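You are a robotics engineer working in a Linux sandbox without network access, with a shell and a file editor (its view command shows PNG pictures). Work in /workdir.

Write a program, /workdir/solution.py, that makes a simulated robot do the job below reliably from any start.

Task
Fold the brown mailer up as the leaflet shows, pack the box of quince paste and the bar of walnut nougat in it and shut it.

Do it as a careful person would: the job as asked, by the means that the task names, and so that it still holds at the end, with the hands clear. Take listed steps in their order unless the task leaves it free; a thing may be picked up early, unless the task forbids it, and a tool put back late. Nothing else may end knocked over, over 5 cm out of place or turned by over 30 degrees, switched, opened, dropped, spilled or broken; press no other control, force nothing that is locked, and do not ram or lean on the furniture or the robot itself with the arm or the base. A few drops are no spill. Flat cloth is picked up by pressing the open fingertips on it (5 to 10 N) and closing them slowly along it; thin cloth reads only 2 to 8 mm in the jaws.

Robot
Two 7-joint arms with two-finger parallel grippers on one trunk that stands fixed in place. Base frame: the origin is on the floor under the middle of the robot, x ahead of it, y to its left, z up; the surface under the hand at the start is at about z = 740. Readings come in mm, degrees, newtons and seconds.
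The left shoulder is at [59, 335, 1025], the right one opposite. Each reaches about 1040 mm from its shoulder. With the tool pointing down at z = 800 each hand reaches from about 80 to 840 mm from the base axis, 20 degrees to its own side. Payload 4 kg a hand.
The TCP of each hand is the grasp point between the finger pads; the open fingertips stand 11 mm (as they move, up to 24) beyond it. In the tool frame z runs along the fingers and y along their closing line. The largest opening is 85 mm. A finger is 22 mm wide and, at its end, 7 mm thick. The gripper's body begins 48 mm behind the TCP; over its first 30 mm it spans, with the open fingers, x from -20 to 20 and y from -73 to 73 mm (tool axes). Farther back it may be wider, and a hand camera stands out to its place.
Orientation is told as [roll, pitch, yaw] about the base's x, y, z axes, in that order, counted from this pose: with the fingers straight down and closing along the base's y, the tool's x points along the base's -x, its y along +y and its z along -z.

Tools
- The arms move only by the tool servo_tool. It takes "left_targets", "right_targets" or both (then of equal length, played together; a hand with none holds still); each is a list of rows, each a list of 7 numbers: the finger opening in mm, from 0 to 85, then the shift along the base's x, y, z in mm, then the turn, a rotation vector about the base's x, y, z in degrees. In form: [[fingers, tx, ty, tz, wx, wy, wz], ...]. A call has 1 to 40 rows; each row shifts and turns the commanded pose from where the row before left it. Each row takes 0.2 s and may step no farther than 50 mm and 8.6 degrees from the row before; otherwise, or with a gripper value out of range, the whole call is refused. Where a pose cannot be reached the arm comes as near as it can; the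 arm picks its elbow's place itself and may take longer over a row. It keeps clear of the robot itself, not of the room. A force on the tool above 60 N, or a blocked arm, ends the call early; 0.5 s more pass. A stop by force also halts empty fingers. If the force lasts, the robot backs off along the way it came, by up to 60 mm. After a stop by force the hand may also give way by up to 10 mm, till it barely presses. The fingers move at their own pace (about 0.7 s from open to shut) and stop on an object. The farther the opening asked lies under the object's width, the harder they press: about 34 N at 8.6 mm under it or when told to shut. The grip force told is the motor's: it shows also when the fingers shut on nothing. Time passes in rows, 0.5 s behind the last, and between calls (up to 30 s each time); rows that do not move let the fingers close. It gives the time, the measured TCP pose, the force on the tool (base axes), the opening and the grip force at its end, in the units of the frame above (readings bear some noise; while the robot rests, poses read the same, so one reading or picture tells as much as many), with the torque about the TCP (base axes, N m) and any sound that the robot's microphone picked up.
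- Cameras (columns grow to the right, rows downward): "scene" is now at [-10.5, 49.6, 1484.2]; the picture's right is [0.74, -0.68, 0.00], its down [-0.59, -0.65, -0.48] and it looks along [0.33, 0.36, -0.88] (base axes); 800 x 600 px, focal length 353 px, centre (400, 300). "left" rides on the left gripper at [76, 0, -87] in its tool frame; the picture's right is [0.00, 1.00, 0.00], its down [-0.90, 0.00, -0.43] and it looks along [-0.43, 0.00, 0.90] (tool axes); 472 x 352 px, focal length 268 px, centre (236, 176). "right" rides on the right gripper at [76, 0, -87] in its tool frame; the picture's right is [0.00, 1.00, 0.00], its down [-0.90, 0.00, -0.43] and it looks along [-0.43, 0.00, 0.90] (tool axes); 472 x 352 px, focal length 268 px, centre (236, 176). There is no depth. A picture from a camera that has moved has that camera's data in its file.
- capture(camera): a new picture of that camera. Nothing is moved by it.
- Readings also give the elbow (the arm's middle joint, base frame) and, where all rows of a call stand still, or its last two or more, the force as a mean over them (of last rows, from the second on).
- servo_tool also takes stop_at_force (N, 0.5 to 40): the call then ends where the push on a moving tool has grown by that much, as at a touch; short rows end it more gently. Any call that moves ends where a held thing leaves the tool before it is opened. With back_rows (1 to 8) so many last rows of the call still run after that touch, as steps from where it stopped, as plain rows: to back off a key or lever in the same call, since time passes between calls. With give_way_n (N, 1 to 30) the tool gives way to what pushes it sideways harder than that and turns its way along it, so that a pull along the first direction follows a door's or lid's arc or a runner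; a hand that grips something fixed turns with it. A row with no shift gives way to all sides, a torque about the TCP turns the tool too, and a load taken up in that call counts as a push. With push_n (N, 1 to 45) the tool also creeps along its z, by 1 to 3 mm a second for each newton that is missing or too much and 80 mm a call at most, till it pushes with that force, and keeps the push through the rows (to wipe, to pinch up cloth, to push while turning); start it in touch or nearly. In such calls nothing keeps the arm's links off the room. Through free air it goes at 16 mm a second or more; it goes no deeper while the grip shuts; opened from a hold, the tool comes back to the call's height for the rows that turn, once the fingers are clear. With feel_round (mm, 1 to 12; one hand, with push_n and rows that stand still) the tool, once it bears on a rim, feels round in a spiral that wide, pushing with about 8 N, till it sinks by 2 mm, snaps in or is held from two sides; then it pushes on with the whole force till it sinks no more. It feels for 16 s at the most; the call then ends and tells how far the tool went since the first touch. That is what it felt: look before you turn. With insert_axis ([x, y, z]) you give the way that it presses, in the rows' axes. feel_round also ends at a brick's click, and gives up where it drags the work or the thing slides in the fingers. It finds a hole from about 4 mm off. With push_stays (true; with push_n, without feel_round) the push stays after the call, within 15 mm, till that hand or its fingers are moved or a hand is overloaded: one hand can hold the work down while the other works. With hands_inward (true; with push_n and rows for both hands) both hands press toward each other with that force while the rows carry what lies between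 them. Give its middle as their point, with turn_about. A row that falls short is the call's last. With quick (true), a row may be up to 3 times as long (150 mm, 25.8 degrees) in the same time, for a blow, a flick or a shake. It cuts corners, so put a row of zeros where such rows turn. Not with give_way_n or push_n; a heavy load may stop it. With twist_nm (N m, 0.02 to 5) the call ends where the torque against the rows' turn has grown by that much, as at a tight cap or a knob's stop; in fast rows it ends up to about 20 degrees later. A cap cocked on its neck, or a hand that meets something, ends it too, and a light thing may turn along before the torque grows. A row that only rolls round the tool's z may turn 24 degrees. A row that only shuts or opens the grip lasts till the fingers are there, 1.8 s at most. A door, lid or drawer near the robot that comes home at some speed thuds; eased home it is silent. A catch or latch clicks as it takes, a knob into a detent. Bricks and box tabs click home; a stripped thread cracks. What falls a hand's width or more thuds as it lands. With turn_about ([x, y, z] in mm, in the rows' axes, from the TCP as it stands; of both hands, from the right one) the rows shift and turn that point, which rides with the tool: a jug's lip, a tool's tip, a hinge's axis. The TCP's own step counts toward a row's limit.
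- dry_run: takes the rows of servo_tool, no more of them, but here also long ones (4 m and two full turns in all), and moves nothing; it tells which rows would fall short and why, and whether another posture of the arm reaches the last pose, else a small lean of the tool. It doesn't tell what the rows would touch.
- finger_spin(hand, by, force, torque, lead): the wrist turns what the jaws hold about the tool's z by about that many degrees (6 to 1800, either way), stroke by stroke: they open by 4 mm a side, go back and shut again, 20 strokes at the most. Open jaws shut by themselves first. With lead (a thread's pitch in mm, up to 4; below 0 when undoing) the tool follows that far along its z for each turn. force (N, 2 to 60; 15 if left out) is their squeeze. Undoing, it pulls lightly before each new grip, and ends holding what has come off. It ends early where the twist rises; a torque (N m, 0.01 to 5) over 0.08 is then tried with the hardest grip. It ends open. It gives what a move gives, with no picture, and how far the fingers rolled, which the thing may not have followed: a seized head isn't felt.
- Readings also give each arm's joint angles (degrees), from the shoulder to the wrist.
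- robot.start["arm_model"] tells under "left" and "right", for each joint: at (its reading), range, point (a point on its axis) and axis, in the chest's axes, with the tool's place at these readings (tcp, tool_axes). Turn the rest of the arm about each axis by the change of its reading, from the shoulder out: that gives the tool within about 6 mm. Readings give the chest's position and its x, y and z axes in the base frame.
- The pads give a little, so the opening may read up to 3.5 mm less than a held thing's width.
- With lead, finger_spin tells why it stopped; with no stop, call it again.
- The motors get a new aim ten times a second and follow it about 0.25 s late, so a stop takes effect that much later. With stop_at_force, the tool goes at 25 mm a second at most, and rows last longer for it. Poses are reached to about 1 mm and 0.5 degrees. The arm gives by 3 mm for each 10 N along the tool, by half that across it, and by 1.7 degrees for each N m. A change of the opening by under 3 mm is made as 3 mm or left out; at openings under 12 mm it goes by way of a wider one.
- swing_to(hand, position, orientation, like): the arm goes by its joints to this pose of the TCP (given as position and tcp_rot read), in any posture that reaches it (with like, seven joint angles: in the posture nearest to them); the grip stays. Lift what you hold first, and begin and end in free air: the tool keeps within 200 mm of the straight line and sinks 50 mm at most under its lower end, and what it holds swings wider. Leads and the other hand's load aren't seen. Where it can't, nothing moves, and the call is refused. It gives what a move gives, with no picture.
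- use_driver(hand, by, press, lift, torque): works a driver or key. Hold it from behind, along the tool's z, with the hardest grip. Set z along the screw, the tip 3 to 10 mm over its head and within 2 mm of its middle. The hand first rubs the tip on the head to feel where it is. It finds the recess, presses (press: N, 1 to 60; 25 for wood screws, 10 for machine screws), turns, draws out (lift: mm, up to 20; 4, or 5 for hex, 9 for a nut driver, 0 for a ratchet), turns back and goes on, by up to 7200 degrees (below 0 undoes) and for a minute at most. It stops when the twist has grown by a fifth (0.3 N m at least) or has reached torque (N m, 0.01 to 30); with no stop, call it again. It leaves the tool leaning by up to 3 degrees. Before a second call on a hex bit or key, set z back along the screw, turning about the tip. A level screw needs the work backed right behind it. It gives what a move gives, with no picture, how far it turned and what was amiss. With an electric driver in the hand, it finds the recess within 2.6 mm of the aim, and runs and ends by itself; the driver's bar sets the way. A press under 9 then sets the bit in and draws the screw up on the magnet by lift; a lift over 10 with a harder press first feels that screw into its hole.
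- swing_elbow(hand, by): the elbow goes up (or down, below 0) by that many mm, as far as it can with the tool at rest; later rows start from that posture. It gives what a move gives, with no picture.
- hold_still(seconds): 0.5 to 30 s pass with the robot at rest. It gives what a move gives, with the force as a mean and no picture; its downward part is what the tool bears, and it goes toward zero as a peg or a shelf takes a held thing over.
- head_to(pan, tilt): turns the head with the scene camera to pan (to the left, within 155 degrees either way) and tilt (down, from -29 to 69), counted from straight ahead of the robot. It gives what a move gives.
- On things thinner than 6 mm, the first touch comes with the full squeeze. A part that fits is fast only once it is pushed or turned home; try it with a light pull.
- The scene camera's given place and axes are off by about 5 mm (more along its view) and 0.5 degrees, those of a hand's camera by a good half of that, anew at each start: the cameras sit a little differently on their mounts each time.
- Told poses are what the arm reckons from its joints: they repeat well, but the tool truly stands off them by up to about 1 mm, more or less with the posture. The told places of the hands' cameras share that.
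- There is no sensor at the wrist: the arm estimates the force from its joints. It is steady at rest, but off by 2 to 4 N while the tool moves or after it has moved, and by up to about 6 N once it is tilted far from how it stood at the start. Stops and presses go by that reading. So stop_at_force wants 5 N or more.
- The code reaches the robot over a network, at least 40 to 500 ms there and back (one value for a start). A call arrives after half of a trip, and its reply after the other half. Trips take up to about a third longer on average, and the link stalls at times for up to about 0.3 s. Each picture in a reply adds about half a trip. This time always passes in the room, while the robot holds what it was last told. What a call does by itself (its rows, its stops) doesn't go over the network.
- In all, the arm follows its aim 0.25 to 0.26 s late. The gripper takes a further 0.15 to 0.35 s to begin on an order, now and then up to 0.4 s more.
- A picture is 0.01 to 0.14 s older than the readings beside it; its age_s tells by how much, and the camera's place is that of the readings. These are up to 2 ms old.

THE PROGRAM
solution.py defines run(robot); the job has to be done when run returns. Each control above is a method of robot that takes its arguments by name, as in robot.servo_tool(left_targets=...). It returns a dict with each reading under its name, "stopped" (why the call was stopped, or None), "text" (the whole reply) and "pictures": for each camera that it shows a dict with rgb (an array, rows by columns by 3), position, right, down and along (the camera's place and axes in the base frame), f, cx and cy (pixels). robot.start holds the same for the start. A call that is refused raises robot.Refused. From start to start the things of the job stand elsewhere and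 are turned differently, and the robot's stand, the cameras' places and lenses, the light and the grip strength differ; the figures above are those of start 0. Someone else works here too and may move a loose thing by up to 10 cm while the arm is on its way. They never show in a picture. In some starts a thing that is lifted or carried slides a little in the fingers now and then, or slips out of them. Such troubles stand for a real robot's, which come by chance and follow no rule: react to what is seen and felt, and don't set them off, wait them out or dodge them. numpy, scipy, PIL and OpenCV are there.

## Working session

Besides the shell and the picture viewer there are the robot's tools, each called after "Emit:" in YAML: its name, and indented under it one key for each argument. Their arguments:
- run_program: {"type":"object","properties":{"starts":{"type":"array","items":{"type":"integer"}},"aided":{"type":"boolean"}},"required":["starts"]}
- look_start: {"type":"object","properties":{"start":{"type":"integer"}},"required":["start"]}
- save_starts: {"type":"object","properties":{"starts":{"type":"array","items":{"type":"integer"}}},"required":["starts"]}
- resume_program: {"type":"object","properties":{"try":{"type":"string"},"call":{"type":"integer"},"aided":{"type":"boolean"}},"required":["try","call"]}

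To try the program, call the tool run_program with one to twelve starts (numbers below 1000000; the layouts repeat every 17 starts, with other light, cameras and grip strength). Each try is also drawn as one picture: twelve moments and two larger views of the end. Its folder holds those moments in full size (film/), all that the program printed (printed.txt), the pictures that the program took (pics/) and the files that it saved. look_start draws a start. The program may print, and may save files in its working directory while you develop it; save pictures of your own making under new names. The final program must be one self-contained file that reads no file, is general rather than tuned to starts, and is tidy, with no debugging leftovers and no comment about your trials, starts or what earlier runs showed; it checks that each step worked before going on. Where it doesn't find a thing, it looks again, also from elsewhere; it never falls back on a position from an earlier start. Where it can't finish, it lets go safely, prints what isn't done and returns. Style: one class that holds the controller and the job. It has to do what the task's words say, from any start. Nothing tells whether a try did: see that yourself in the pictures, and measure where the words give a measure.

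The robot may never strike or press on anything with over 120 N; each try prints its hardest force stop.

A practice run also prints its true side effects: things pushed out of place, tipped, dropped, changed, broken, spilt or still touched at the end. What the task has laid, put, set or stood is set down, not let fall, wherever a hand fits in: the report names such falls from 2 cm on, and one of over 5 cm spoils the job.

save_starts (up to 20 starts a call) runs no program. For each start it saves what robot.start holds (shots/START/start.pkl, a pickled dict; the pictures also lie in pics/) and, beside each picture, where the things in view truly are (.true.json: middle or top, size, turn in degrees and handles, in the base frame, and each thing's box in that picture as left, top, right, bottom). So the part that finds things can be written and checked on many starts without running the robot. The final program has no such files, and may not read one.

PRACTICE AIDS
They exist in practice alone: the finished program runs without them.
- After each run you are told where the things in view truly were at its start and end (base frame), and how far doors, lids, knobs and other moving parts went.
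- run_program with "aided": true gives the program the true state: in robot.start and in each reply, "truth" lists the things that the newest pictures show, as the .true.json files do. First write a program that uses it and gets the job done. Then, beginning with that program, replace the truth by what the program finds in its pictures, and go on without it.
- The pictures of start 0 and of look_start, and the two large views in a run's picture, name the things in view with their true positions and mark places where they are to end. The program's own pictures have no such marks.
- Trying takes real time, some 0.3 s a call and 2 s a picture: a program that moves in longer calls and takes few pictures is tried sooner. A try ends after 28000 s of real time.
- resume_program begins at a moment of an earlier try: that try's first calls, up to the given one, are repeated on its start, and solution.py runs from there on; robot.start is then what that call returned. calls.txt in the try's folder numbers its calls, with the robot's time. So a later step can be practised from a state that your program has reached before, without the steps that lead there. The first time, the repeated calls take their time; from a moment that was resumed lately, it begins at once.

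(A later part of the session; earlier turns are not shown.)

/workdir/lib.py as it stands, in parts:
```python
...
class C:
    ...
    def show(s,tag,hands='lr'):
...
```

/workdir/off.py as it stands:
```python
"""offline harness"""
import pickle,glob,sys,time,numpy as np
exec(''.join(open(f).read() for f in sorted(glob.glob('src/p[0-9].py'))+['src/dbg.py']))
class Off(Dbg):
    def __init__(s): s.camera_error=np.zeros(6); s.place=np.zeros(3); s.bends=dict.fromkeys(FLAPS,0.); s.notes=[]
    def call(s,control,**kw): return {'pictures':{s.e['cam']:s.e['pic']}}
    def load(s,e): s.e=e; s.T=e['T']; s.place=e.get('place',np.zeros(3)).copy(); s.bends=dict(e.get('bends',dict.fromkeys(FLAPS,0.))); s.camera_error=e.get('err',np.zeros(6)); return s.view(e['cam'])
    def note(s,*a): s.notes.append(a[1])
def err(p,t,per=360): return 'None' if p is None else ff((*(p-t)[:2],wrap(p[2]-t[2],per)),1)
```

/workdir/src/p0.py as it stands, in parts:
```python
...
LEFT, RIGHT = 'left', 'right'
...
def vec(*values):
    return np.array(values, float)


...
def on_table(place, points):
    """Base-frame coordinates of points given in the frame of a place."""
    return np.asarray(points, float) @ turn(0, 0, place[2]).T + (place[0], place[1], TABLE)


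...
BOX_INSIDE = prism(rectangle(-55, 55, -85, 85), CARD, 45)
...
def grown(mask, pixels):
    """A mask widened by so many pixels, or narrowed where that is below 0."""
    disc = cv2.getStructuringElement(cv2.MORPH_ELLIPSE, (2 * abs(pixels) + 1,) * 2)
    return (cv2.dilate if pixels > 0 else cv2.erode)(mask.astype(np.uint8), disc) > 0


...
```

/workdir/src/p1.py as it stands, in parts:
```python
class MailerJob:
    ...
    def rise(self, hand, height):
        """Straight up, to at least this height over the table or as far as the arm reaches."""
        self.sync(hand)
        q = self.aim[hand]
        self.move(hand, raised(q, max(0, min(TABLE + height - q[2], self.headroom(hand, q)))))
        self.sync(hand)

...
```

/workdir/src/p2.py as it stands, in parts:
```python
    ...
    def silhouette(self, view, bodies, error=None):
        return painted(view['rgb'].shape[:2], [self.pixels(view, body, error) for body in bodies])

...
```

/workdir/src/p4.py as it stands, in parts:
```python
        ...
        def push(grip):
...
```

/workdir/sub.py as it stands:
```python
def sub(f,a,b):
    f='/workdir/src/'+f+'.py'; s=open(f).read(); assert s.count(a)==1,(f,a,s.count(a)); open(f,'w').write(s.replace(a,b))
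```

View /workdir/pics/a.png

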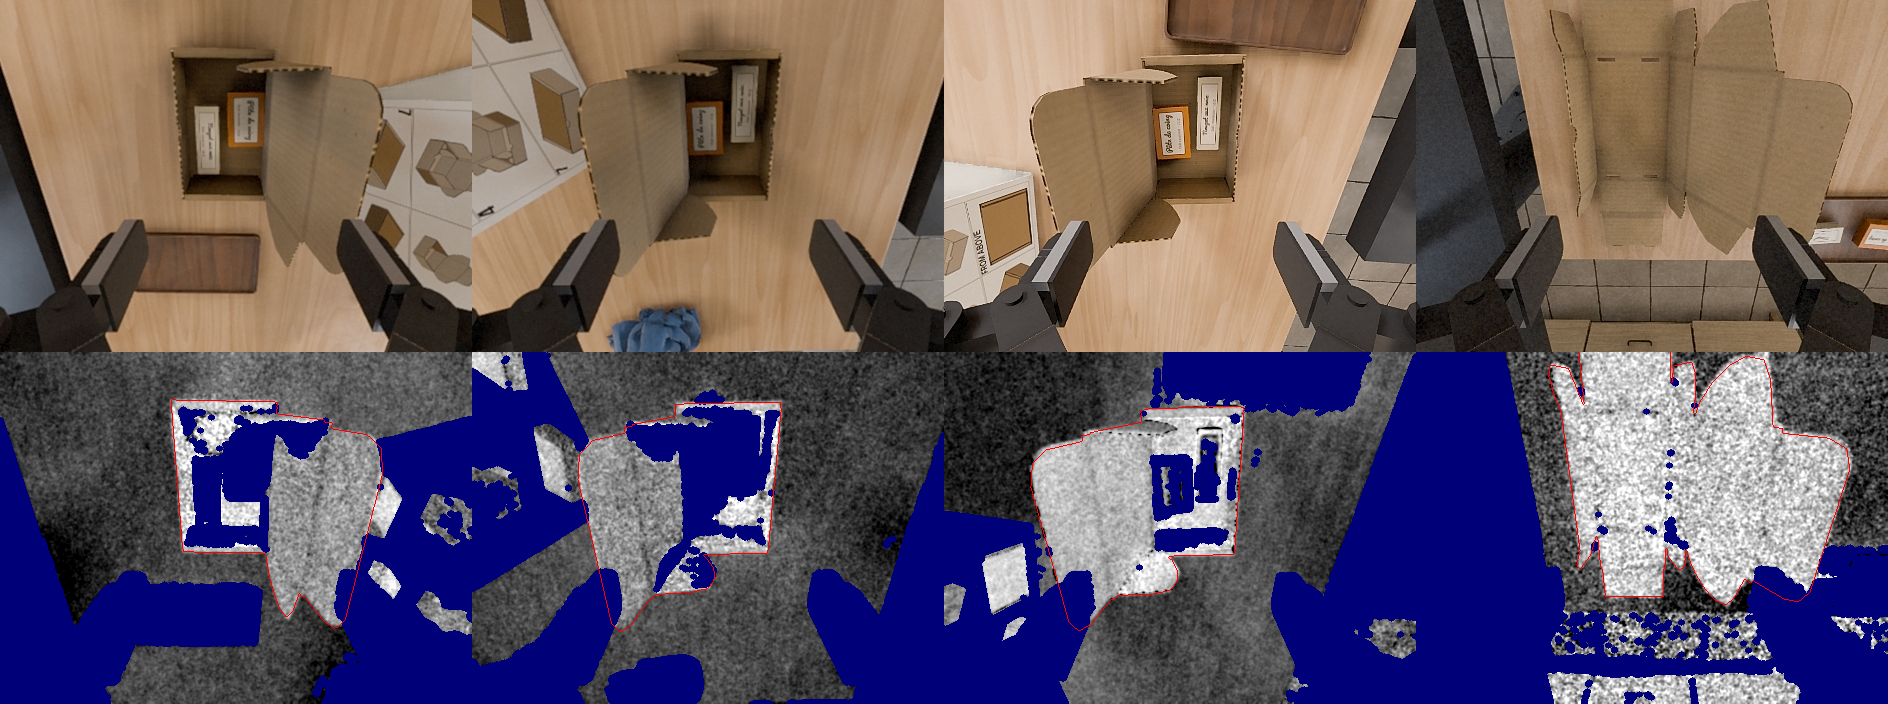

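```bash
cd /workdir && python - <<'P'
from sub import sub
sub('p2','''    @staticmethod
    def tint(view):
        """How card-like each pixel is, whatever its shade, and where table or card show."""
''','''    def box_inside(self, view):
        return self.silhouette(view, [on_table(self.place, BOX_INSIDE)]) > 0

    def tint(self, view):
        """How card-like each pixel is, whatever its shade, and where that can be told."""
''')
sub('p2','''        return hue, grown(grown(grown(wood | shaded_card, 1), -1), -2)''','''        paper = (red + yellow < -0.33) & (light > -0.35) & ~self.box_inside(view)
        paper = grown(grown(grown(paper, 1), -7), 6)
        return hue * ~paper, grown(grown(grown(wood | shaded_card | paper, 1), -1), -2)''')
sub('p2','''shade = self.silhouette(view, [on_table(self.place, BOX_INSIDE)]) > 0''','shade = self.box_inside(view)')
P
export OMP_NUM_THREADS=1; python w18.py 09[5-9] | grep -v "Sl?"; python - <<'P'
import pickle
L=pickle.load(open('/workdir/runs/074_start25/log.pkl','rb')); print({k:v['centre'] for k,v in L[0]['T'].items() if 'tray' in k})
P
./mk all
```

```text
F 10 mean (-0.1,-0.6,-0.2) sd (0.5,0.9,0.4) max (1.0,2.7,1.0) F+1/3 lfe-3/9 bare0.01
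B 10 mean (-0.1,-1.2,-0.2) sd (0.9,1.3,0.5) max (1.5,3.4,0.8) B-0/8 L-0/21 F+2/8 T-2/4 bare0.04
El 9 mean (-0.4,-1.2,-0.4) sd (0.5,1.4,0.5) max (1.3,3.6,1.0) lbe+1/4 lfe-4/7 F+2/8 B+0/1 L+2/4 bare0.04
Er 9 mean (-0.2,1.7,0.1) sd (0.4,0.4,0.4) max (0.7,2.3,0.7) rbe-0/2 rfe-4/6 F+2/5 B-0/1 L+1/4 bare0.02
Sr 9 mean (0.3,1.0,0.2) sd (0.7,0.5,0.5) max (1.3,1.7,0.9) L-5/7 T+3/5 bare0.06
Sl 9 mean (-0.5,1.1,0.3) sd (1.2,0.9,0.6) max (1.9,2.2,1.5) L-3/5 T+1/5 bare0.04
P 19 mean (-0.3,1.6,0.2) sd (1.2,0.5,0.6) max (2.9,2.4,1.4) L-2/3 bare0.08
Wl 7 mean (-0.1,-0.6,-0.4) sd (0.7,1.3,0.8) max (1.2,2.7,1.3) lW-0/1 L-0/2 T+0/8 bare0.08
Wr 9 mean (-0.2,1.2,0.6) sd (1.4,0.6,1.0) max (2.6,2.3,2.4) rW-0/1 L+1/5 T-1/13 bare0.44
T 8 mean (-0.9,1.0,-0.1) sd (0.9,0.5,0.4) max (1.9,2.2,0.6) T+0/16 L+0/5 bare0.07
L 14 mean (-0.1,-0.1,-0.1) sd (0.8,0.5,0.7) max (1.8,1.0,1.5) L-0/4 T-1/35 bare0.07
   099_start8 382 Wr (1.5,2.3,2.1) {'rW': -1, 'L': 3, 'T': -13} 0.44
   099_start8 413 Wr (-2.6,-0.2,2.4) {'rW': -1, 'L': 5, 'T': -13} 0.05
{'walnut sweets tray': [573.0, 355.0, 746.0]}
```

Emit:
run_program:
  starts: [1,6,7,9]
  aided: true

```text
start 1: the program ran to its end; ended at 1243 s after 439 calls; force stops 0; side effects: none; picture: runs/100_start1/film.png
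truly, at the start (base frame, mm): brown mailer middle [425.0, 613.0, 741.0], turned -60.0 degrees; box of quince paste middle [432.0, 239.0, 753.0], turned -55.0 degrees; brown mailer inside top [428.0, 615.0, 743.0], turned -60.0 degrees; bar of walnut nougat middle [512.0, 144.0, 753.0], turned -44.0 degrees; walnut sweets tray middle [476.0, 187.0, 746.0], turned -139.0 degrees; brown mailer front wall middle [348.0, 569.0, 741.0], turned to 0.0 degrees (shut 90.0, open 0.0); brown mailer back wall middle [502.0, 657.0, 741.0], turned to -0.0 degrees (shut 90.0, open 0.0); brown mailer right outer wall middle [487.0, 503.0, 741.0], turned to -0.0 degrees (shut 90.0, open 0.0); brown mailer right front ear middle [406.0, 469.0, 741.0], turned to -0.0 degrees (shut 90.0, open 0.0); brown mailer left outer wall middle [362.0, 722.0, 741.0], turned to -0.0 degrees (shut 90.0, open 0.0); brown mailer right back ear middle [558.0, 556.0, 741.0], turned to 0.0 degrees (shut 90.0, open 0.0); brown mailer right wall top middle [505.0, 472.0, 741.0], turned to 0.0 degrees (shut 90.0, open 0.0); brown mailer left front ear middle [291.0, 669.0, 741.0], turned to -0.0 degrees (shut 90.0, open 0.0); brown mailer left back ear middle [444.0, 756.0, 741.0], turned to 0.0 degrees (shut 90.0, open 0.0); brown mailer left wall top middle [344.0, 753.0, 741.0], turned to 0.0 degrees (shut 90.0, open 0.0); brown mailer right inner wall middle [523.0, 442.0, 741.0], turned to 0.0 degrees (shut 90.0, open 0.0)
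truly, at the end (base frame, mm): walnut sweets tray middle [481.0, 193.0, 746.0], turned -139.0 degrees; brown mailer right wall top middle [512.0, 402.0, 807.0], turned to 89.4 degrees (shut 90.0, open 0.0); brown mailer right outer wall middle [512.0, 399.0, 774.0], turned to 89.6 degrees (shut 90.0, open 0.0); brown mailer right lid wing middle [513.0, 411.0, 781.0], turned to 90.9 degrees (shut 90.0, open 0.0); brown mailer lid middle [514.0, 492.0, 805.0], turned to 90.2 degrees (shut 90.0, open 0.0); brown mailer front wall middle [457.0, 494.0, 774.0], turned to 89.4 degrees (shut 90.0, open 0.0); brown mailer back wall middle [570.0, 491.0, 774.0], turned to 90.9 degrees (shut 90.0, open 0.0); brown mailer left wall top middle [516.0, 582.0, 806.0], turned to 92.8 degrees (shut 90.0, open 0.0)
truly, parts that move: brown mailer front wall turns from 90 (shut) to 0 (open) degrees: 0 at the start, 0 to 148.9 on the way, 89.4 at the end; brown mailer back wall turns from 90 (shut) to 0 (open) degrees: -0 at the start, -0 to 142.2 on the way, 90.9 at the end; brown mailer right outer wall turns from 90 (shut) to 0 (open) degrees: -0 at the start, -0 to 98.5 on the way, 89.6 at the end; brown mailer right front ear turns from 90 (shut) to 0 (open) degrees: -0 at the start, -32.2 to 158.5 on the way, 89.5 at the end; brown mailer left outer wall turns from 90 (shut) to 0 (open) degrees: -0 at the start, -0 to 90.4 on the way, 89.6 at the end; brown mailer right back ear turns from 90 (shut) to 0 (open) degrees: 0 at the start, -14.3 to 152.1 on the way, 89.5 at the end; brown mailer right wall top turns from 90 (shut) to 0 (open) degrees: 0 at the start, 0 to 99.3 on the way, 89.4 at the end; brown mailer left front ear turns from 90 (shut) to 0 (open) degrees: -0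 at the start, -32.2 to 158.2 on the way, 89.5 at the end
[12] spots | d(4,-3,0) (250.0,-62.0,403.0,245.0,0.0)
[55] calibrated | d(-0.8,0.5,0.3) (4.3,-0.8,1.0,-0.5,-0.1,0.4)
[281] quince paste err(0.6,-0.8,-0.3) at(-125,-218,13) tilt0
[296] quince paste err(-0.8,-1.1,0.5) at(27,9,12) tilt0
[299] walnut nougat err(1.2,0.7,-0.0) at(-0,-220,13) tilt0
[301] walnut nougat err(1.7,0.1,-0.1) at(-0,-220,13) tilt0
[312] quince paste err(-0.0,-0.3,-0.1) at(29,7,12) tilt0
[312] walnut nougat err(0.7,-0.3,-0.5) at(-24,-20,12) tilt0
The mailer is folded up, packed and shut.

start 6: the program ran to its end; ended at 1200 s after 460 calls; force stops 0; side effects: none; picture: runs/100_start6/film.png
truly, at the start (base frame, mm): brown mailer middle [498.0, 579.0, 741.0], turned -61.0 degrees; box of quince paste middle [417.0, 257.0, 753.0], turned -15.0 degrees; brown mailer inside top [502.0, 581.0, 743.0], turned -61.0 degrees; bar of walnut nougat middle [540.0, 239.0, 753.0], turned -4.0 degrees; brown mailer front wall middle [421.0, 535.0, 741.0], turned to 0.0 degrees (shut 90.0, open 0.0); brown mailer right front ear middle [478.0, 435.0, 741.0], turned to -0.0 degrees (shut 90.0, open 0.0); brown mailer right outer wall middle [560.0, 469.0, 741.0], turned to -0.0 degrees (shut 90.0, open 0.0); walnut sweets tray middle [485.0, 247.0, 746.0], turned -99.0 degrees; brown mailer right wall top middle [578.0, 437.0, 741.0], turned to 0.0 degrees (shut 90.0, open 0.0); brown mailer left front ear middle [366.0, 636.0, 741.0], turned to -0.0 degrees (shut 90.0, open 0.0); brown mailer back wall middle [576.0, 622.0, 741.0], turned to -0.0 degrees (shut 90.0, open 0.0); brown mailer right inner wall middle [595.0, 407.0, 741.0], turned to 0.0 degrees (shut 90.0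, open 0.0); brown mailer right back ear middle [631.0, 521.0, 741.0], turned to 0.0 degrees (shut 90.0, open 0.0); brown mailer left outer wall middle [437.0, 688.0, 741.0], turned to -0.0 degrees (shut 90.0, open 0.0); brown mailer left wall top middle [419.0, 720.0, 741.0], turned to 0.0 degrees (shut 90.0, open 0.0); brown mailer left back ear middle [518.0, 722.0, 741.0], turned to 0.0 degrees (shut 90.0, open 0.0)
truly, at the end (base frame, mm): brown mailer right wall top middle [502.0, 402.0, 807.0], turned to 78.1 degrees (shut 90.0, open 0.0); walnut sweets tray middle [482.0, 245.0, 746.0], turned -98.0 degrees; brown mailer right outer wall middle [502.0, 399.0, 774.0], turned to 89.7 degrees (shut 90.0, open 0.0); brown mailer right lid wing middle [503.0, 410.0, 781.0], turned to 89.2 degrees (shut 90.0, open 0.0); brown mailer right inner wall middle [501.0, 406.0, 776.0], turned to 101.2 degrees (shut 90.0, open 0.0); brown mailer lid middle [501.0, 492.0, 805.0], turned to 90.8 degrees (shut 90.0, open 0.0); brown mailer front wall middle [444.0, 492.0, 774.0], turned to 89.3 degrees (shut 90.0, open 0.0); brown mailer back wall middle [557.0, 492.0, 774.0], turned to 91.0 degrees (shut 90.0, open 0.0); brown mailer left wall top middle [501.0, 582.0, 806.0], turned to 93.2 degrees (shut 90.0, open 0.0); brown mailer left inner wall middle [501.0, 578.0, 774.0], turned to 86.2 degrees (shut 90.0, open 0.0); brown mailer left outer wall middle [500.0, 586.0, 774.0], turned to 89.6 degrees (shut 90.0, open 0.0)
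truly, parts that move: brown mailer front wall turns from 90 (shut) to 0 (open) degrees: 0 at the start, 0 to 148.8 on the way, 89.3 at the end; brown mailer right front ear turns from 90 (shut) to 0 (open) degrees: -0 at the start, -31.9 to 156.5 on the way, 89.5 at the end; brown mailer right outer wall turns from 90 (shut) to 0 (open) degrees: -0 at the start, -0 to 98.6 on the way, 89.7 at the end; brown mailer right wall top turns from 90 (shut) to 0 (open) degrees: 0 at the start, 0 to 82.9 on the way, 78.1 at the end; brown mailer left front ear turns from 90 (shut) to 0 (open) degrees: -0 at the start, -31.9 to 156.8 on the way, 89.5 at the end; brown mailer back wall turns from 90 (shut) to 0 (open) degrees: -0 at the start, -0 to 143.5 on the way, 91 at the end; brown mailer right inner wall turns from 90 (shut) to 0 (open) degrees: 0 at the start, 0 to 124.1 on the way, 101.2 at the end; brown mailer right back ear turns from 90 (shut) to 0 (open) degrees: 0 at the start, -17 to 151.1 on the way, 89.5 at the end
[12] spots | d(-3,5,-0) (306.0,-74.0,459.0,245.0,0.0)
[19] slide:745 l(-26.5,-554.0,5.3) F(1,3,1) g4.0/39.8 | d(-3,5,-0)  !!Noneleft hand out of reach, approached as far as the arm can: row 40 (row 40: joint 4 at its end (1 is at the shoulder); short by 14.0 mm and 0.0 degrees)
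[22] RETRY slide the tray
[26] slide:745 l(-27.9,-557.5,5.0) F(1,1,2) g4.0/40.1 | d(-3,5,-0)  !!Noneleft hand out of reach, approached as far as the arm can: row 2 (row 2: joint 4 at its end (1 is at the shoulder); short by 10.0 mm and 1.0 degrees)
[63] calibrated | d(-0.1,0.8,-0.4) (-1.8,-3.1,-3.0,0.0,-0.1,-0.0)
[283] SWING REFUSED l(253.2,-203.6,261.7) F(0,2,0) g85.3/0.0 | d(0,2,-1) rT82 rI98(14,58,-43,30,39,81,-34)
[284] slide:736 l(198.1,-279.0,40.3) F(-0,0,1) g26.5/0.1 | d(0,2,-1) rT82 rI98 !!Noneleft hand out of reach, approached as far as the arm can: row 12 (row 12: joint 4 at its end (1 is at the shoulder); short by 10.0 mm and 4.0 degrees)
[299] quince paste err(0.4,1.5,-0.1) at(-127,-234,13) tilt0
[314] quince paste err(-0.5,-0.2,-0.6) at(25,8,12) tilt0
[317] walnut nougat err(-0.2,-0.8,0.4) at(-4,-233,13) tilt0
[319] walnut nougat err(0.1,-0.8,0.4) at(-4,-233,13) tilt0
[332] quince paste err(-1.3,0.6,-0.6) at(24,8,12) tilt0
[332] walnut nougat err(-0.8,-0.4,0.3) at(-24,-22,12) tilt0
The mailer is folded up, packed and shut.

start 7: the program ran to its end; ended at 1229 s after 441 calls; force stops 0; side effects: none; picture: runs/100_start7/film.png
truly, at the start (base frame, mm): brown mailer middle [412.0, 690.0, 741.0], turned -69.0 degrees; box of quince paste middle [399.0, 272.0, 753.0], turned -27.0 degrees; brown mailer inside top [416.0, 691.0, 743.0], turned -69.0 degrees; bar of walnut nougat middle [515.0, 228.0, 753.0], turned -16.0 degrees; brown mailer right outer wall middle [457.0, 572.0, 741.0], turned to -0.0 degrees (shut 90.0, open 0.0); brown mailer right wall top middle [470.0, 539.0, 741.0], turned to 0.0 degrees (shut 90.0, open 0.0); brown mailer right inner wall middle [482.0, 506.0, 741.0], turned to 0.0 degrees (shut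 90.0, open 0.0); brown mailer right front ear middle [371.0, 551.0, 741.0], turned to -0.0 degrees (shut 90.0, open 0.0); brown mailer right back ear middle [535.0, 614.0, 741.0], turned to 0.0 degrees (shut 90.0, open 0.0); brown mailer front wall middle [329.0, 658.0, 741.0], turned to 0.0 degrees (shut 90.0, open 0.0); brown mailer back wall middle [495.0, 722.0, 741.0], turned to -0.0 degrees (shut 90.0, open 0.0); brown mailer right lid wing middle [615.0, 654.0, 741.0], turned to 0.0 degrees (shut 90.0, open 0.0); brown mailer lid middle [577.0, 753.0, 741.0], turned to -0.0 degrees (shut 90.0, open 0.0); walnut sweets tray middle [462.0, 248.0, 746.0], turned -111.0 degrees; brown mailer left outer wall middle [367.0, 808.0, 741.0], turned to -0.0 degrees (shut 90.0, open 0.0); brown mailer left front ear middle [289.0, 766.0, 741.0], turned to -0.0 degrees (shut 90.0, open 0.0)
truly, at the end (base frame, mm): walnut sweets tray middle [460.0, 247.0, 746.0], turned -111.0 degrees; brown mailer right wall top middle [510.0, 426.0, 807.0], turned to 76.5 degrees (shut 90.0, open 0.0); brown mailer right outer wall middle [510.0, 422.0, 774.0], turned to 89.7 degrees (shut 90.0, open 0.0); brown mailer right lid wing middle [511.0, 435.0, 782.0], turned to 92.7 degrees (shut 90.0, open 0.0); brown mailer right inner wall middle [510.0, 429.0, 776.0], turned to 102.7 degrees (shut 90.0, open 0.0); brown mailer lid middle [512.0, 516.0, 806.0], turned to 89.9 degrees (shut 90.0, open 0.0); brown mailer front wall middle [455.0, 517.0, 774.0], turned to 89.4 degrees (shut 90.0, open 0.0); brown mailer back wall middle [567.0, 515.0, 774.0], turned to 90.9 degrees (shut 90.0, open 0.0); brown mailer left wall top middle [513.0, 606.0, 806.0], turned to 93.3 degrees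 (shut 90.0, open 0.0); brown mailer left inner wall middle [513.0, 602.0, 774.0], turned to 86.0 degrees (shut 90.0, open 0.0); brown mailer left outer wall middle [513.0, 609.0, 774.0], turned to 89.6 degrees (shut 90.0, open 0.0)
truly, parts that move: brown mailer right outer wall turns from 90 (shut) to 0 (open) degrees: -0 at the start, -0 to 97 on the way, 89.7 at the end; brown mailer right wall top turns from 90 (shut) to 0 (open) degrees: 0 at the start, 0 to 82.7 on the way, 76.5 at the end; brown mailer right inner wall turns from 90 (shut) to 0 (open) degrees: 0 at the start, 0 to 123 on the way, 102.7 at the end; brown mailer right front ear turns from 90 (shut) to 0 (open) degrees: -0 at the start, -36.3 to 157.1 on the way, 89.5 at the end; brown mailer right back ear turns from 90 (shut) to 0 (open) degrees: 0 at the start, -13.2 to 152.5 on the way, 89.5 at the end; brown mailer front wall turns from 90 (shut) to 0 (open) degrees: 0 at the start, 0 to 149.9 on the way, 89.4 at the end; brown mailer back wall turns from 90 (shut) to 0 (open) degrees: -0 at the start, -0 to 141.9 on the way, 90.9 at the end; brown mailer right lid wing turns from 90 (shut) to 0 (open) degrees: 0 at the start, 0 to 172 on the way, 92.7 at the end
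[10] spots | d(-4,1,0) (254.0,-22.0,407.0,241.0,0.0)
[55] calibrated | d(-1.3,1.7,0.2) (-0.7,-6.0,-0.7,-0.6,-0.1,0.2)
[283] quince paste err(0.0,-3.4,-0.6) at(-125,-186,13) tilt0
[296] quince paste err(0.0,-2.8,-1.9) at(28,10,12) tilt0
[299] walnut nougat err(1.0,-1.8,-0.4) at(-1,-186,13) tilt0
[301] walnut nougat err(2.5,-1.9,-0.3) at(-1,-186,13) tilt0
[314] quince paste err(-1.2,-1.4,-0.7) at(30,10,12) tilt0
[314] walnut nougat err(-0.6,-1.0,-0.0) at(-21,-17,12) tilt0
The mailer is folded up, packed and shut.

start 9: the program ran to its end; ended at 1290 s after 438 calls; force stops 0; side effects: none; picture: runs/100_start9/film.png
truly, at the start (base frame, mm): brown mailer middle [444.0, 616.0, 741.0], turned -106.0 degrees; box of quince paste middle [507.0, 265.0, 753.0], turned 169.0 degrees; brown mailer inside top [448.0, 614.0, 743.0], turned -106.0 degrees; bar of walnut nougat middle [383.0, 275.0, 753.0], turned -180.0 degrees; brown mailer front wall middle [359.0, 640.0, 741.0], turned to 0.0 degrees (shut 90.0, open 0.0); brown mailer right front ear middle [328.0, 529.0, 741.0], turned to -0.0 degrees (shut 90.0, open 0.0); brown mailer right outer wall middle [409.0, 494.0, 741.0], turned to -0.0 degrees (shut 90.0, open 0.0); brown mailer back wall middle [529.0, 591.0, 741.0], turned to -0.0 degrees (shut 90.0, open 0.0); brown mailer left front ear middle [391.0, 750.0, 741.0], turned to -0.0 degrees (shut 90.0, open 0.0); brown mailer right wall top middle [399.0, 460.0, 741.0], turned to 0.0 degrees (shut 90.0, open 0.0); brown mailer left outer wall middle [479.0, 737.0, 741.0], turned to -0.0 degrees (shut 90.0, open 0.0); brown mailer right back ear middle [496.0, 481.0, 741.0], turned to 0.0 degrees (shut 90.0, open 0.0);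 brown mailer right inner wall middle [389.0, 426.0, 741.0], turned to 0.0 degrees (shut 90.0, open 0.0); brown mailer left back ear middle [560.0, 702.0, 741.0], turned to 0.0 degrees (shut 90.0, open 0.0); brown mailer left wall top middle [489.0, 771.0, 741.0], turned to 0.0 degrees (shut 90.0, open 0.0); brown mailer lid middle [613.0, 567.0, 741.0], turned to -0.0 degrees (shut 90.0, open 0.0)
truly, at the end (base frame, mm): brown mailer right wall top middle [512.0, 419.0, 807.0], turned to 87.6 degrees (shut 90.0, open 0.0); walnut sweets tray middle [441.0, 268.0, 746.0], turned 85.0 degrees; brown mailer right lid wing middle [513.0, 427.0, 782.0], turned to 89.2 degrees (shut 90.0, open 0.0); brown mailer right outer wall middle [512.0, 416.0, 774.0], turned to 89.6 degrees (shut 90.0, open 0.0); brown mailer lid middle [517.0, 509.0, 806.0], turned to 89.6 degrees (shut 90.0, open 0.0); brown mailer tuck flap middle [463.0, 512.0, 777.0], turned to 90.1 degrees (shut 90.0, open 0.0); brown mailer front wall middle [460.0, 513.0, 774.0], turned to 89.3 degrees (shut 90.0, open 0.0); brown mailer back wall middle [573.0, 506.0, 774.0], turned to 90.9 degrees (shut 90.0, open 0.0); brown mailer left wall top middle [522.0, 599.0, 806.0], turned to 92.0 degrees (shut 90.0, open 0.0); brown mailer left inner wall middle [522.0, 596.0, 774.0], turned to 87.4 degrees (shut 90.0, open 0.0)
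truly, parts that move: brown mailer front wall turns from 90 (shut) to 0 (open) degrees: 0 at the start, 0 to 150.2 on the way, 89.3 at the end; brown mailer right front ear turns from 90 (shut) to 0 (open) degrees: -0 at the start, -37.2 to 160.9 on the way, 89.5 at the end; brown mailer right outer wall turns from 90 (shut) to 0 (open) degrees: -0 at the start, -0 to 98 on the way, 89.6 at the end; brown mailer back wall turns from 90 (shut) to 0 (open) degrees: -0 at the start, -0 to 144 on the way, 90.9 at the end; brown mailer left front ear turns from 90 (shut) to 0 (open) degrees: -0 at the start, -37.2 to 161 on the way, 89.5 at the end; brown mailer right wall top turns from 90 (shut) to 0 (open) degrees: 0 at the start, 0 to 93.5 on the way, 87.6 at the end; brown mailer left outer wall turns from 90 (shut) to 0 (open) degrees: -0 at the start, -0 to 90.4 on the way, 89.6 at the end; brown mailer right back ear turns from 90 (shut) to 0 (open) degrees: 0 at the start, -18.6 to 151.9 on the way, 89.5 at the end
[12] spots | d(-2,-4,0) (254.0,-14.0,407.0,241.0,0.0)
[57] calibrated | d(0.4,-1.0,1.0) (-1.4,-5.0,0.6,-0.9,-0.2,0.7)
[278] quince paste err(0.7,-0.2,-1.4) at(15,-193,13) tilt0
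[291] quince paste err(-0.5,0.0,-0.2) at(27,9,12) tilt0
[294] walnut nougat err(0.3,0.0,-0.9) at(-109,-194,13) tilt0
[296] walnut nougat err(0.1,0.0,-1.0) at(-109,-194,13) tilt0
[309] quince paste err(0.8,-0.4,-1.0) at(27,10,12) tilt0
[309] walnut nougat err(-0.9,1.6,-1.2) at(-23,-22,12) tilt0
The mailer is folded up, packed and shut.
```

```bash
cd /workdir; for r in 100_start6 100_start7 100_start9; do echo == $r; grep -h "latch_side_wall:.* r(" runs/$r/moves.txt | uniq | tail -n +4| sed -E 's/latch_side_wall://; s/ (L|l[bf]e|[lr]W)-?[0-9]+//g' | cut -c1-130; done; grep -o "^\[[0-9]*\] [a-z_]*\| rT[0-9]*" runs/100_start7/moves.txt | awk '/^\[/{a=$0} /rT/{if($1!=p)printf "%s %s; ",a,$1; p=$1}' | tail -c 900
```

```text
== 100_start6
[204] 1044 r(27.6,-96.3,13.1) F(-2,-0,3) g37.2/1.9 | d(-1,-0,-0) B91 rbe90 rfe90 rO90 rT48 rI106
[205] 1046 r(27.8,-94.9,10.0) F(1,4,-1) g13.7/4.1 | d(-1,-0,-0) B91 rbe90 rfe90 rO90 rT51 rI124
[207] 1047 r(29.5,-96.2,21.3) F(1,2,1) g12.8/1.8 | d(-2,-0,-1) B91 rbe90 rfe90 rO90 rT53 rI122
[210] 1050 r(27.9,-94.2,19.9) F(-1,3,4) g9.2/21.5 | d(-5,1,-0) B81 F82 rbe90 rfe90 rO90 rT59 rI120
[211] 1054 r(28.0,-93.7,19.8) F(-2,0,13) g9.2/21.0 | d(-5,1,-0) B82 F82 rbe90 rfe90 rO90 rT60 rI120
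[212] 1054 r(28.0,-93.7,19.8) F(-2,-1,20) g9.2/21.1 | d(-5,1,-0) B82 F82 rbe90 rfe90 rO90 rT60 rI120
[213] 1054 r(28.0,-93.7,19.7) F(-2,-2,27) g9.2/21.2 | d(-5,2,-0) B82 F82 rbe90 rfe90 rO90 rT60 rI119
[214] 1054 r(28.1,-93.5,19.6) F(-1,-2,33) g9.7/21.9 | d(-5,2,-0) B82 F82 rbe90 rfe90 rO90 rT61 rI119
[215] 1054 r(28.1,-93.3,19.3) F(-2,-2,40) g9.7/22.5 | d(-5,2,1) B82 F82 rbe90 rfe90 rO90 rT62 rI117
[216] 1054 r(25.2,-91.8,16.7) F(-2,-3,40) g13.7/0.8 | d(-6,1,-0) B82 F82 rbe90 rfe90 rO90 rT69 rI106
[217] 1054 r(25.3,-93.1,16.4) F(1,-2,44) g9.7/32.1 | d(-7,2,1) B82 F82 rbe90 rfe90 rO90 rT71 rI110
[218] 1054 r(24.3,-90.3,15.2) F(-2,1,41) g13.7/1.3 | d(-8,2,1) B83 F83 rbe90 rfe90 rO90 rT82 rI98 heard: click, click
[219] 1058 r(27.6,-106.1,32.5) F(-1,1,0) g30.4/0.0 | d(-8,-0,1) B87 F87 rbe90 rfe90 rO90 rT83 rI97
[220] 1059 r(27.1,-105.2,130.2) F(-0,1,0) g30.4/0.0 | d(-8,-0,1) B87 rbe90 rfe90 rO90 rT83 rI97
== 100_start7
[187] 1044 r(28.6,-94.9,11.3) F(0,1,4) g37.2/0.7 | d(-1,2,-0) B91 rbe90 rfe90 rO90 rT46 rI108
[189] 1046 r(28.3,-94.4,10.0) F(-1,2,1) g14.7/0.6 | d(-1,2,-0) B91 rbe90 rfe90 rO90 rT53 rI123
[190] 1047 r(28.9,-94.7,20.9) F(1,2,1) g14.7/0.8 | d(-2,2,-0) B91 rbe90 rfe90 rO90 rT52 rI123
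[193] 1050 r(28.0,-94.4,19.8) F(-1,1,4) g9.2/11.9 | d(-3,1,-0) B81 F83 rbe90 rfe90 rO90 rT59 rI120
[194] 1054 r(28.0,-94.2,19.7) F(-1,-1,11) g9.2/12.6 | d(-3,1,-0) B81 F83 rbe90 rfe90 rO90 rT60 rI120
[195] 1054 r(28.0,-94.2,19.6) F(-1,-1,17) g9.2/12.3 | d(-3,1,-0) B82 F83 rbe90 rfe90 rO90 rT60 rI119
[196] 1054 r(28.1,-93.9,19.3) F(-1,-2,24) g9.7/12.3 | d(-3,1,-0) B82 F83 rbe90 rfe90 rO90 rT61 rI119
[197] 1054 r(28.1,-94.1,18.6) F(-1,-2,30) g9.7/12.8 | d(-3,1,-0) B82 F83 rbe90 rfe90 rO90 rT64 rI116
[198] 1054 r(27.9,-93.8,17.9) F(-2,-3,38) g9.7/12.5 | d(-3,2,1) B82 F83 rbe90 rfe90 rO90 rT68 rI112
[199] 1054 r(27.0,-92.2,16.3) F(-1,-4,41) g12.8/0.5 | d(-3,2,1) B82 F82 rbe90 rfe90 rO90 rT70 rI108
[200] 1054 r(26.3,-92.5,15.8) F(0,1,44) g10.5/19.4 | d(-4,3,1) B82 F82 rbe90 rfe90 rO90 rT70 rI109
[201] 1054 r(26.8,-89.6,14.7) F(2,4,40) g13.7/0.1 | d(-3,4,1) B83 F83 rbe90 rfe90 rO90 rT81 rI99 heard: click, click
[202] 1058 r(27.4,-104.8,32.2) F(-1,1,2) g30.4/0.1 | d(-4,1,1) B87 F87 rbe90 rfe90 rO90 rT83 rI97
[203] 1059 r(27.2,-105.3,130.6) F(-2,2,2) g30.4/0.1 | d(-4,1,1) B87 rbe90 rfe90 rO90 rT83 rI97
== 100_start9
[187] 1044 r(28.1,-96.3,13.2) F(-3,-4,3) g37.6/2.4 | d(-1,0,1) B91 rbe90 rfe90 rO90 rT30 rI124
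[188] 1046 r(27.4,-93.6,10.2) F(-1,3,-2) g16.0/5.7 | d(-2,0,1) B91 rbe90 rfe90 rO90 rT46 rI126
[190] 1047 r(29.0,-95.6,21.1) F(1,-2,-2) g14.8/2.1 | d(-3,-2,-0) B91 rbe90 rfe90 rO90 rT49 rI124
[192] 1050 r(27.8,-94.0,20.1) F(-1,0,3) g9.5/5.5 | d(-5,1,1) B91 F91 rbe90 rfe90 rO90 rT58 rI121
[193] 1054 r(27.9,-94.0,19.7) F(-1,-2,9) g9.2/5.0 | d(-5,1,1) B91 F91 rbe90 rfe90 rO90 rT60 rI119
[194] 1054 r(27.9,-94.3,18.8) F(-2,-2,15) g9.5/5.5 | d(-5,1,1) B91 F91 rbe90 rfe90 rO90 rT65 rI115
[195] 1054 r(27.9,-94.1,18.3) F(-0,-2,22) g9.5/5.7 | d(-5,1,1) B91 F91 rbe90 rfe90 rO90 rT68 rI112
[196] 1054 r(27.5,-94.1,16.3) F(-2,-3,26) g9.5/6.1 | d(-5,1,1) B89 F91 rbe90 rfe90 rO90 rT83 rI97 heard: click, click
[197] 1054 r(27.3,-94.0,15.9) F(-0,-2,32) g9.5/6.7 | d(-6,1,1) B89 F91 rbe90 rfe90 rO90 rT86 rI94
[198] 1054 r(27.1,-94.1,15.1) F(-1,-3,38) g9.5/6.3 | d(-6,1,1) B89 F91 rbe90 rfe90 rO90 rT90 rI90
[199] 1054 r(25.7,-93.1,13.8) F(-1,-2,42) g13.3/1.0 | d(-7,0,1) B89 F91 rbe90 rfe90 rO90 rT94 rI87
[200] 1058 r(27.5,-104.0,34.0) F(-2,0,-3) g30.4/0.1 | d(-7,0,1) B89 F91 rbe90 rfe90 rO90 rT93 rI87
[201] 1059 r(26.8,-104.1,129.9) F(-0,-0,-3) g30.4/0.0 | d(-7,0,1) B89 rbe90 rfe90 rO90 rT93 rI87
[166] lift_edge rT9; [169] crease_side_wall rT14; [170] crease_side_wall rT7; [171] crease_side_wall rT26; [172] crease_side_wall rT50; [173] crease_side_wall rT23; [183] latch_side_wall rT24; [184] latch_side_wall rT45; [186] latch_side_wall rT40; [187] latch_side_wall rT46; [189] latch_side_wall rT53; [190] latch_side_wall rT52; [191] latch_side_wall rT50; [193] latch_side_wall rT59; [194] latch_side_wall rT60; [196] latch_side_wall rT61; [197] latch_side_wall rT64; [198] latch_side_wall rT68; [199] latch_side_wall rT70; [201] latch_side_wall rT81; [202] latch_side_wall rT83; [217] hold_wall rT82;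 [233] latch_side_wall rT83; [253] let_go rT82; [311] set_down rT81; [332] pinch_wing rT80; [336] let_go rT79; [424] push_box_to rT76; 
```

```bash
cd /workdir && python - <<'P'
from sub import sub
sub('p4','''        if hand == RIGHT:
            self.rise(LEFT, 170)
''','')
sub('p4','''            push(grip)
            if self.clicked and grip == 13:
                break
''','''            push(grip)
            if grip == 13:
                if hand == RIGHT:
                    self.rise(LEFT, 170)
                if self.clicked:
                    break
''')
sub('p3','vec(self.blank_spot[0] + 362, side, 0)','vec(min(self.blank_spot[0] + 362, FARTHEST_TRAY), side, 0)')
sub('p0','''CLEAR = 270''','''FARTHEST_TRAY = 792
CLEAR = 270''')
P
sed -i "s/x=f\"\[{s.n}\] {tag\[7:\]} err\(.*\); print(x); s.out/x=f\"[{s.n}] {tag[7:]} err\1; abs(d).max()>4 and print(x); s.out/" src/dbg.py; grep -n "abs(d).max" src/dbg.py | cut -c1-50; ./mk all
```

```text
34:                t=s.true(tag); d=s.things[tag]-
```

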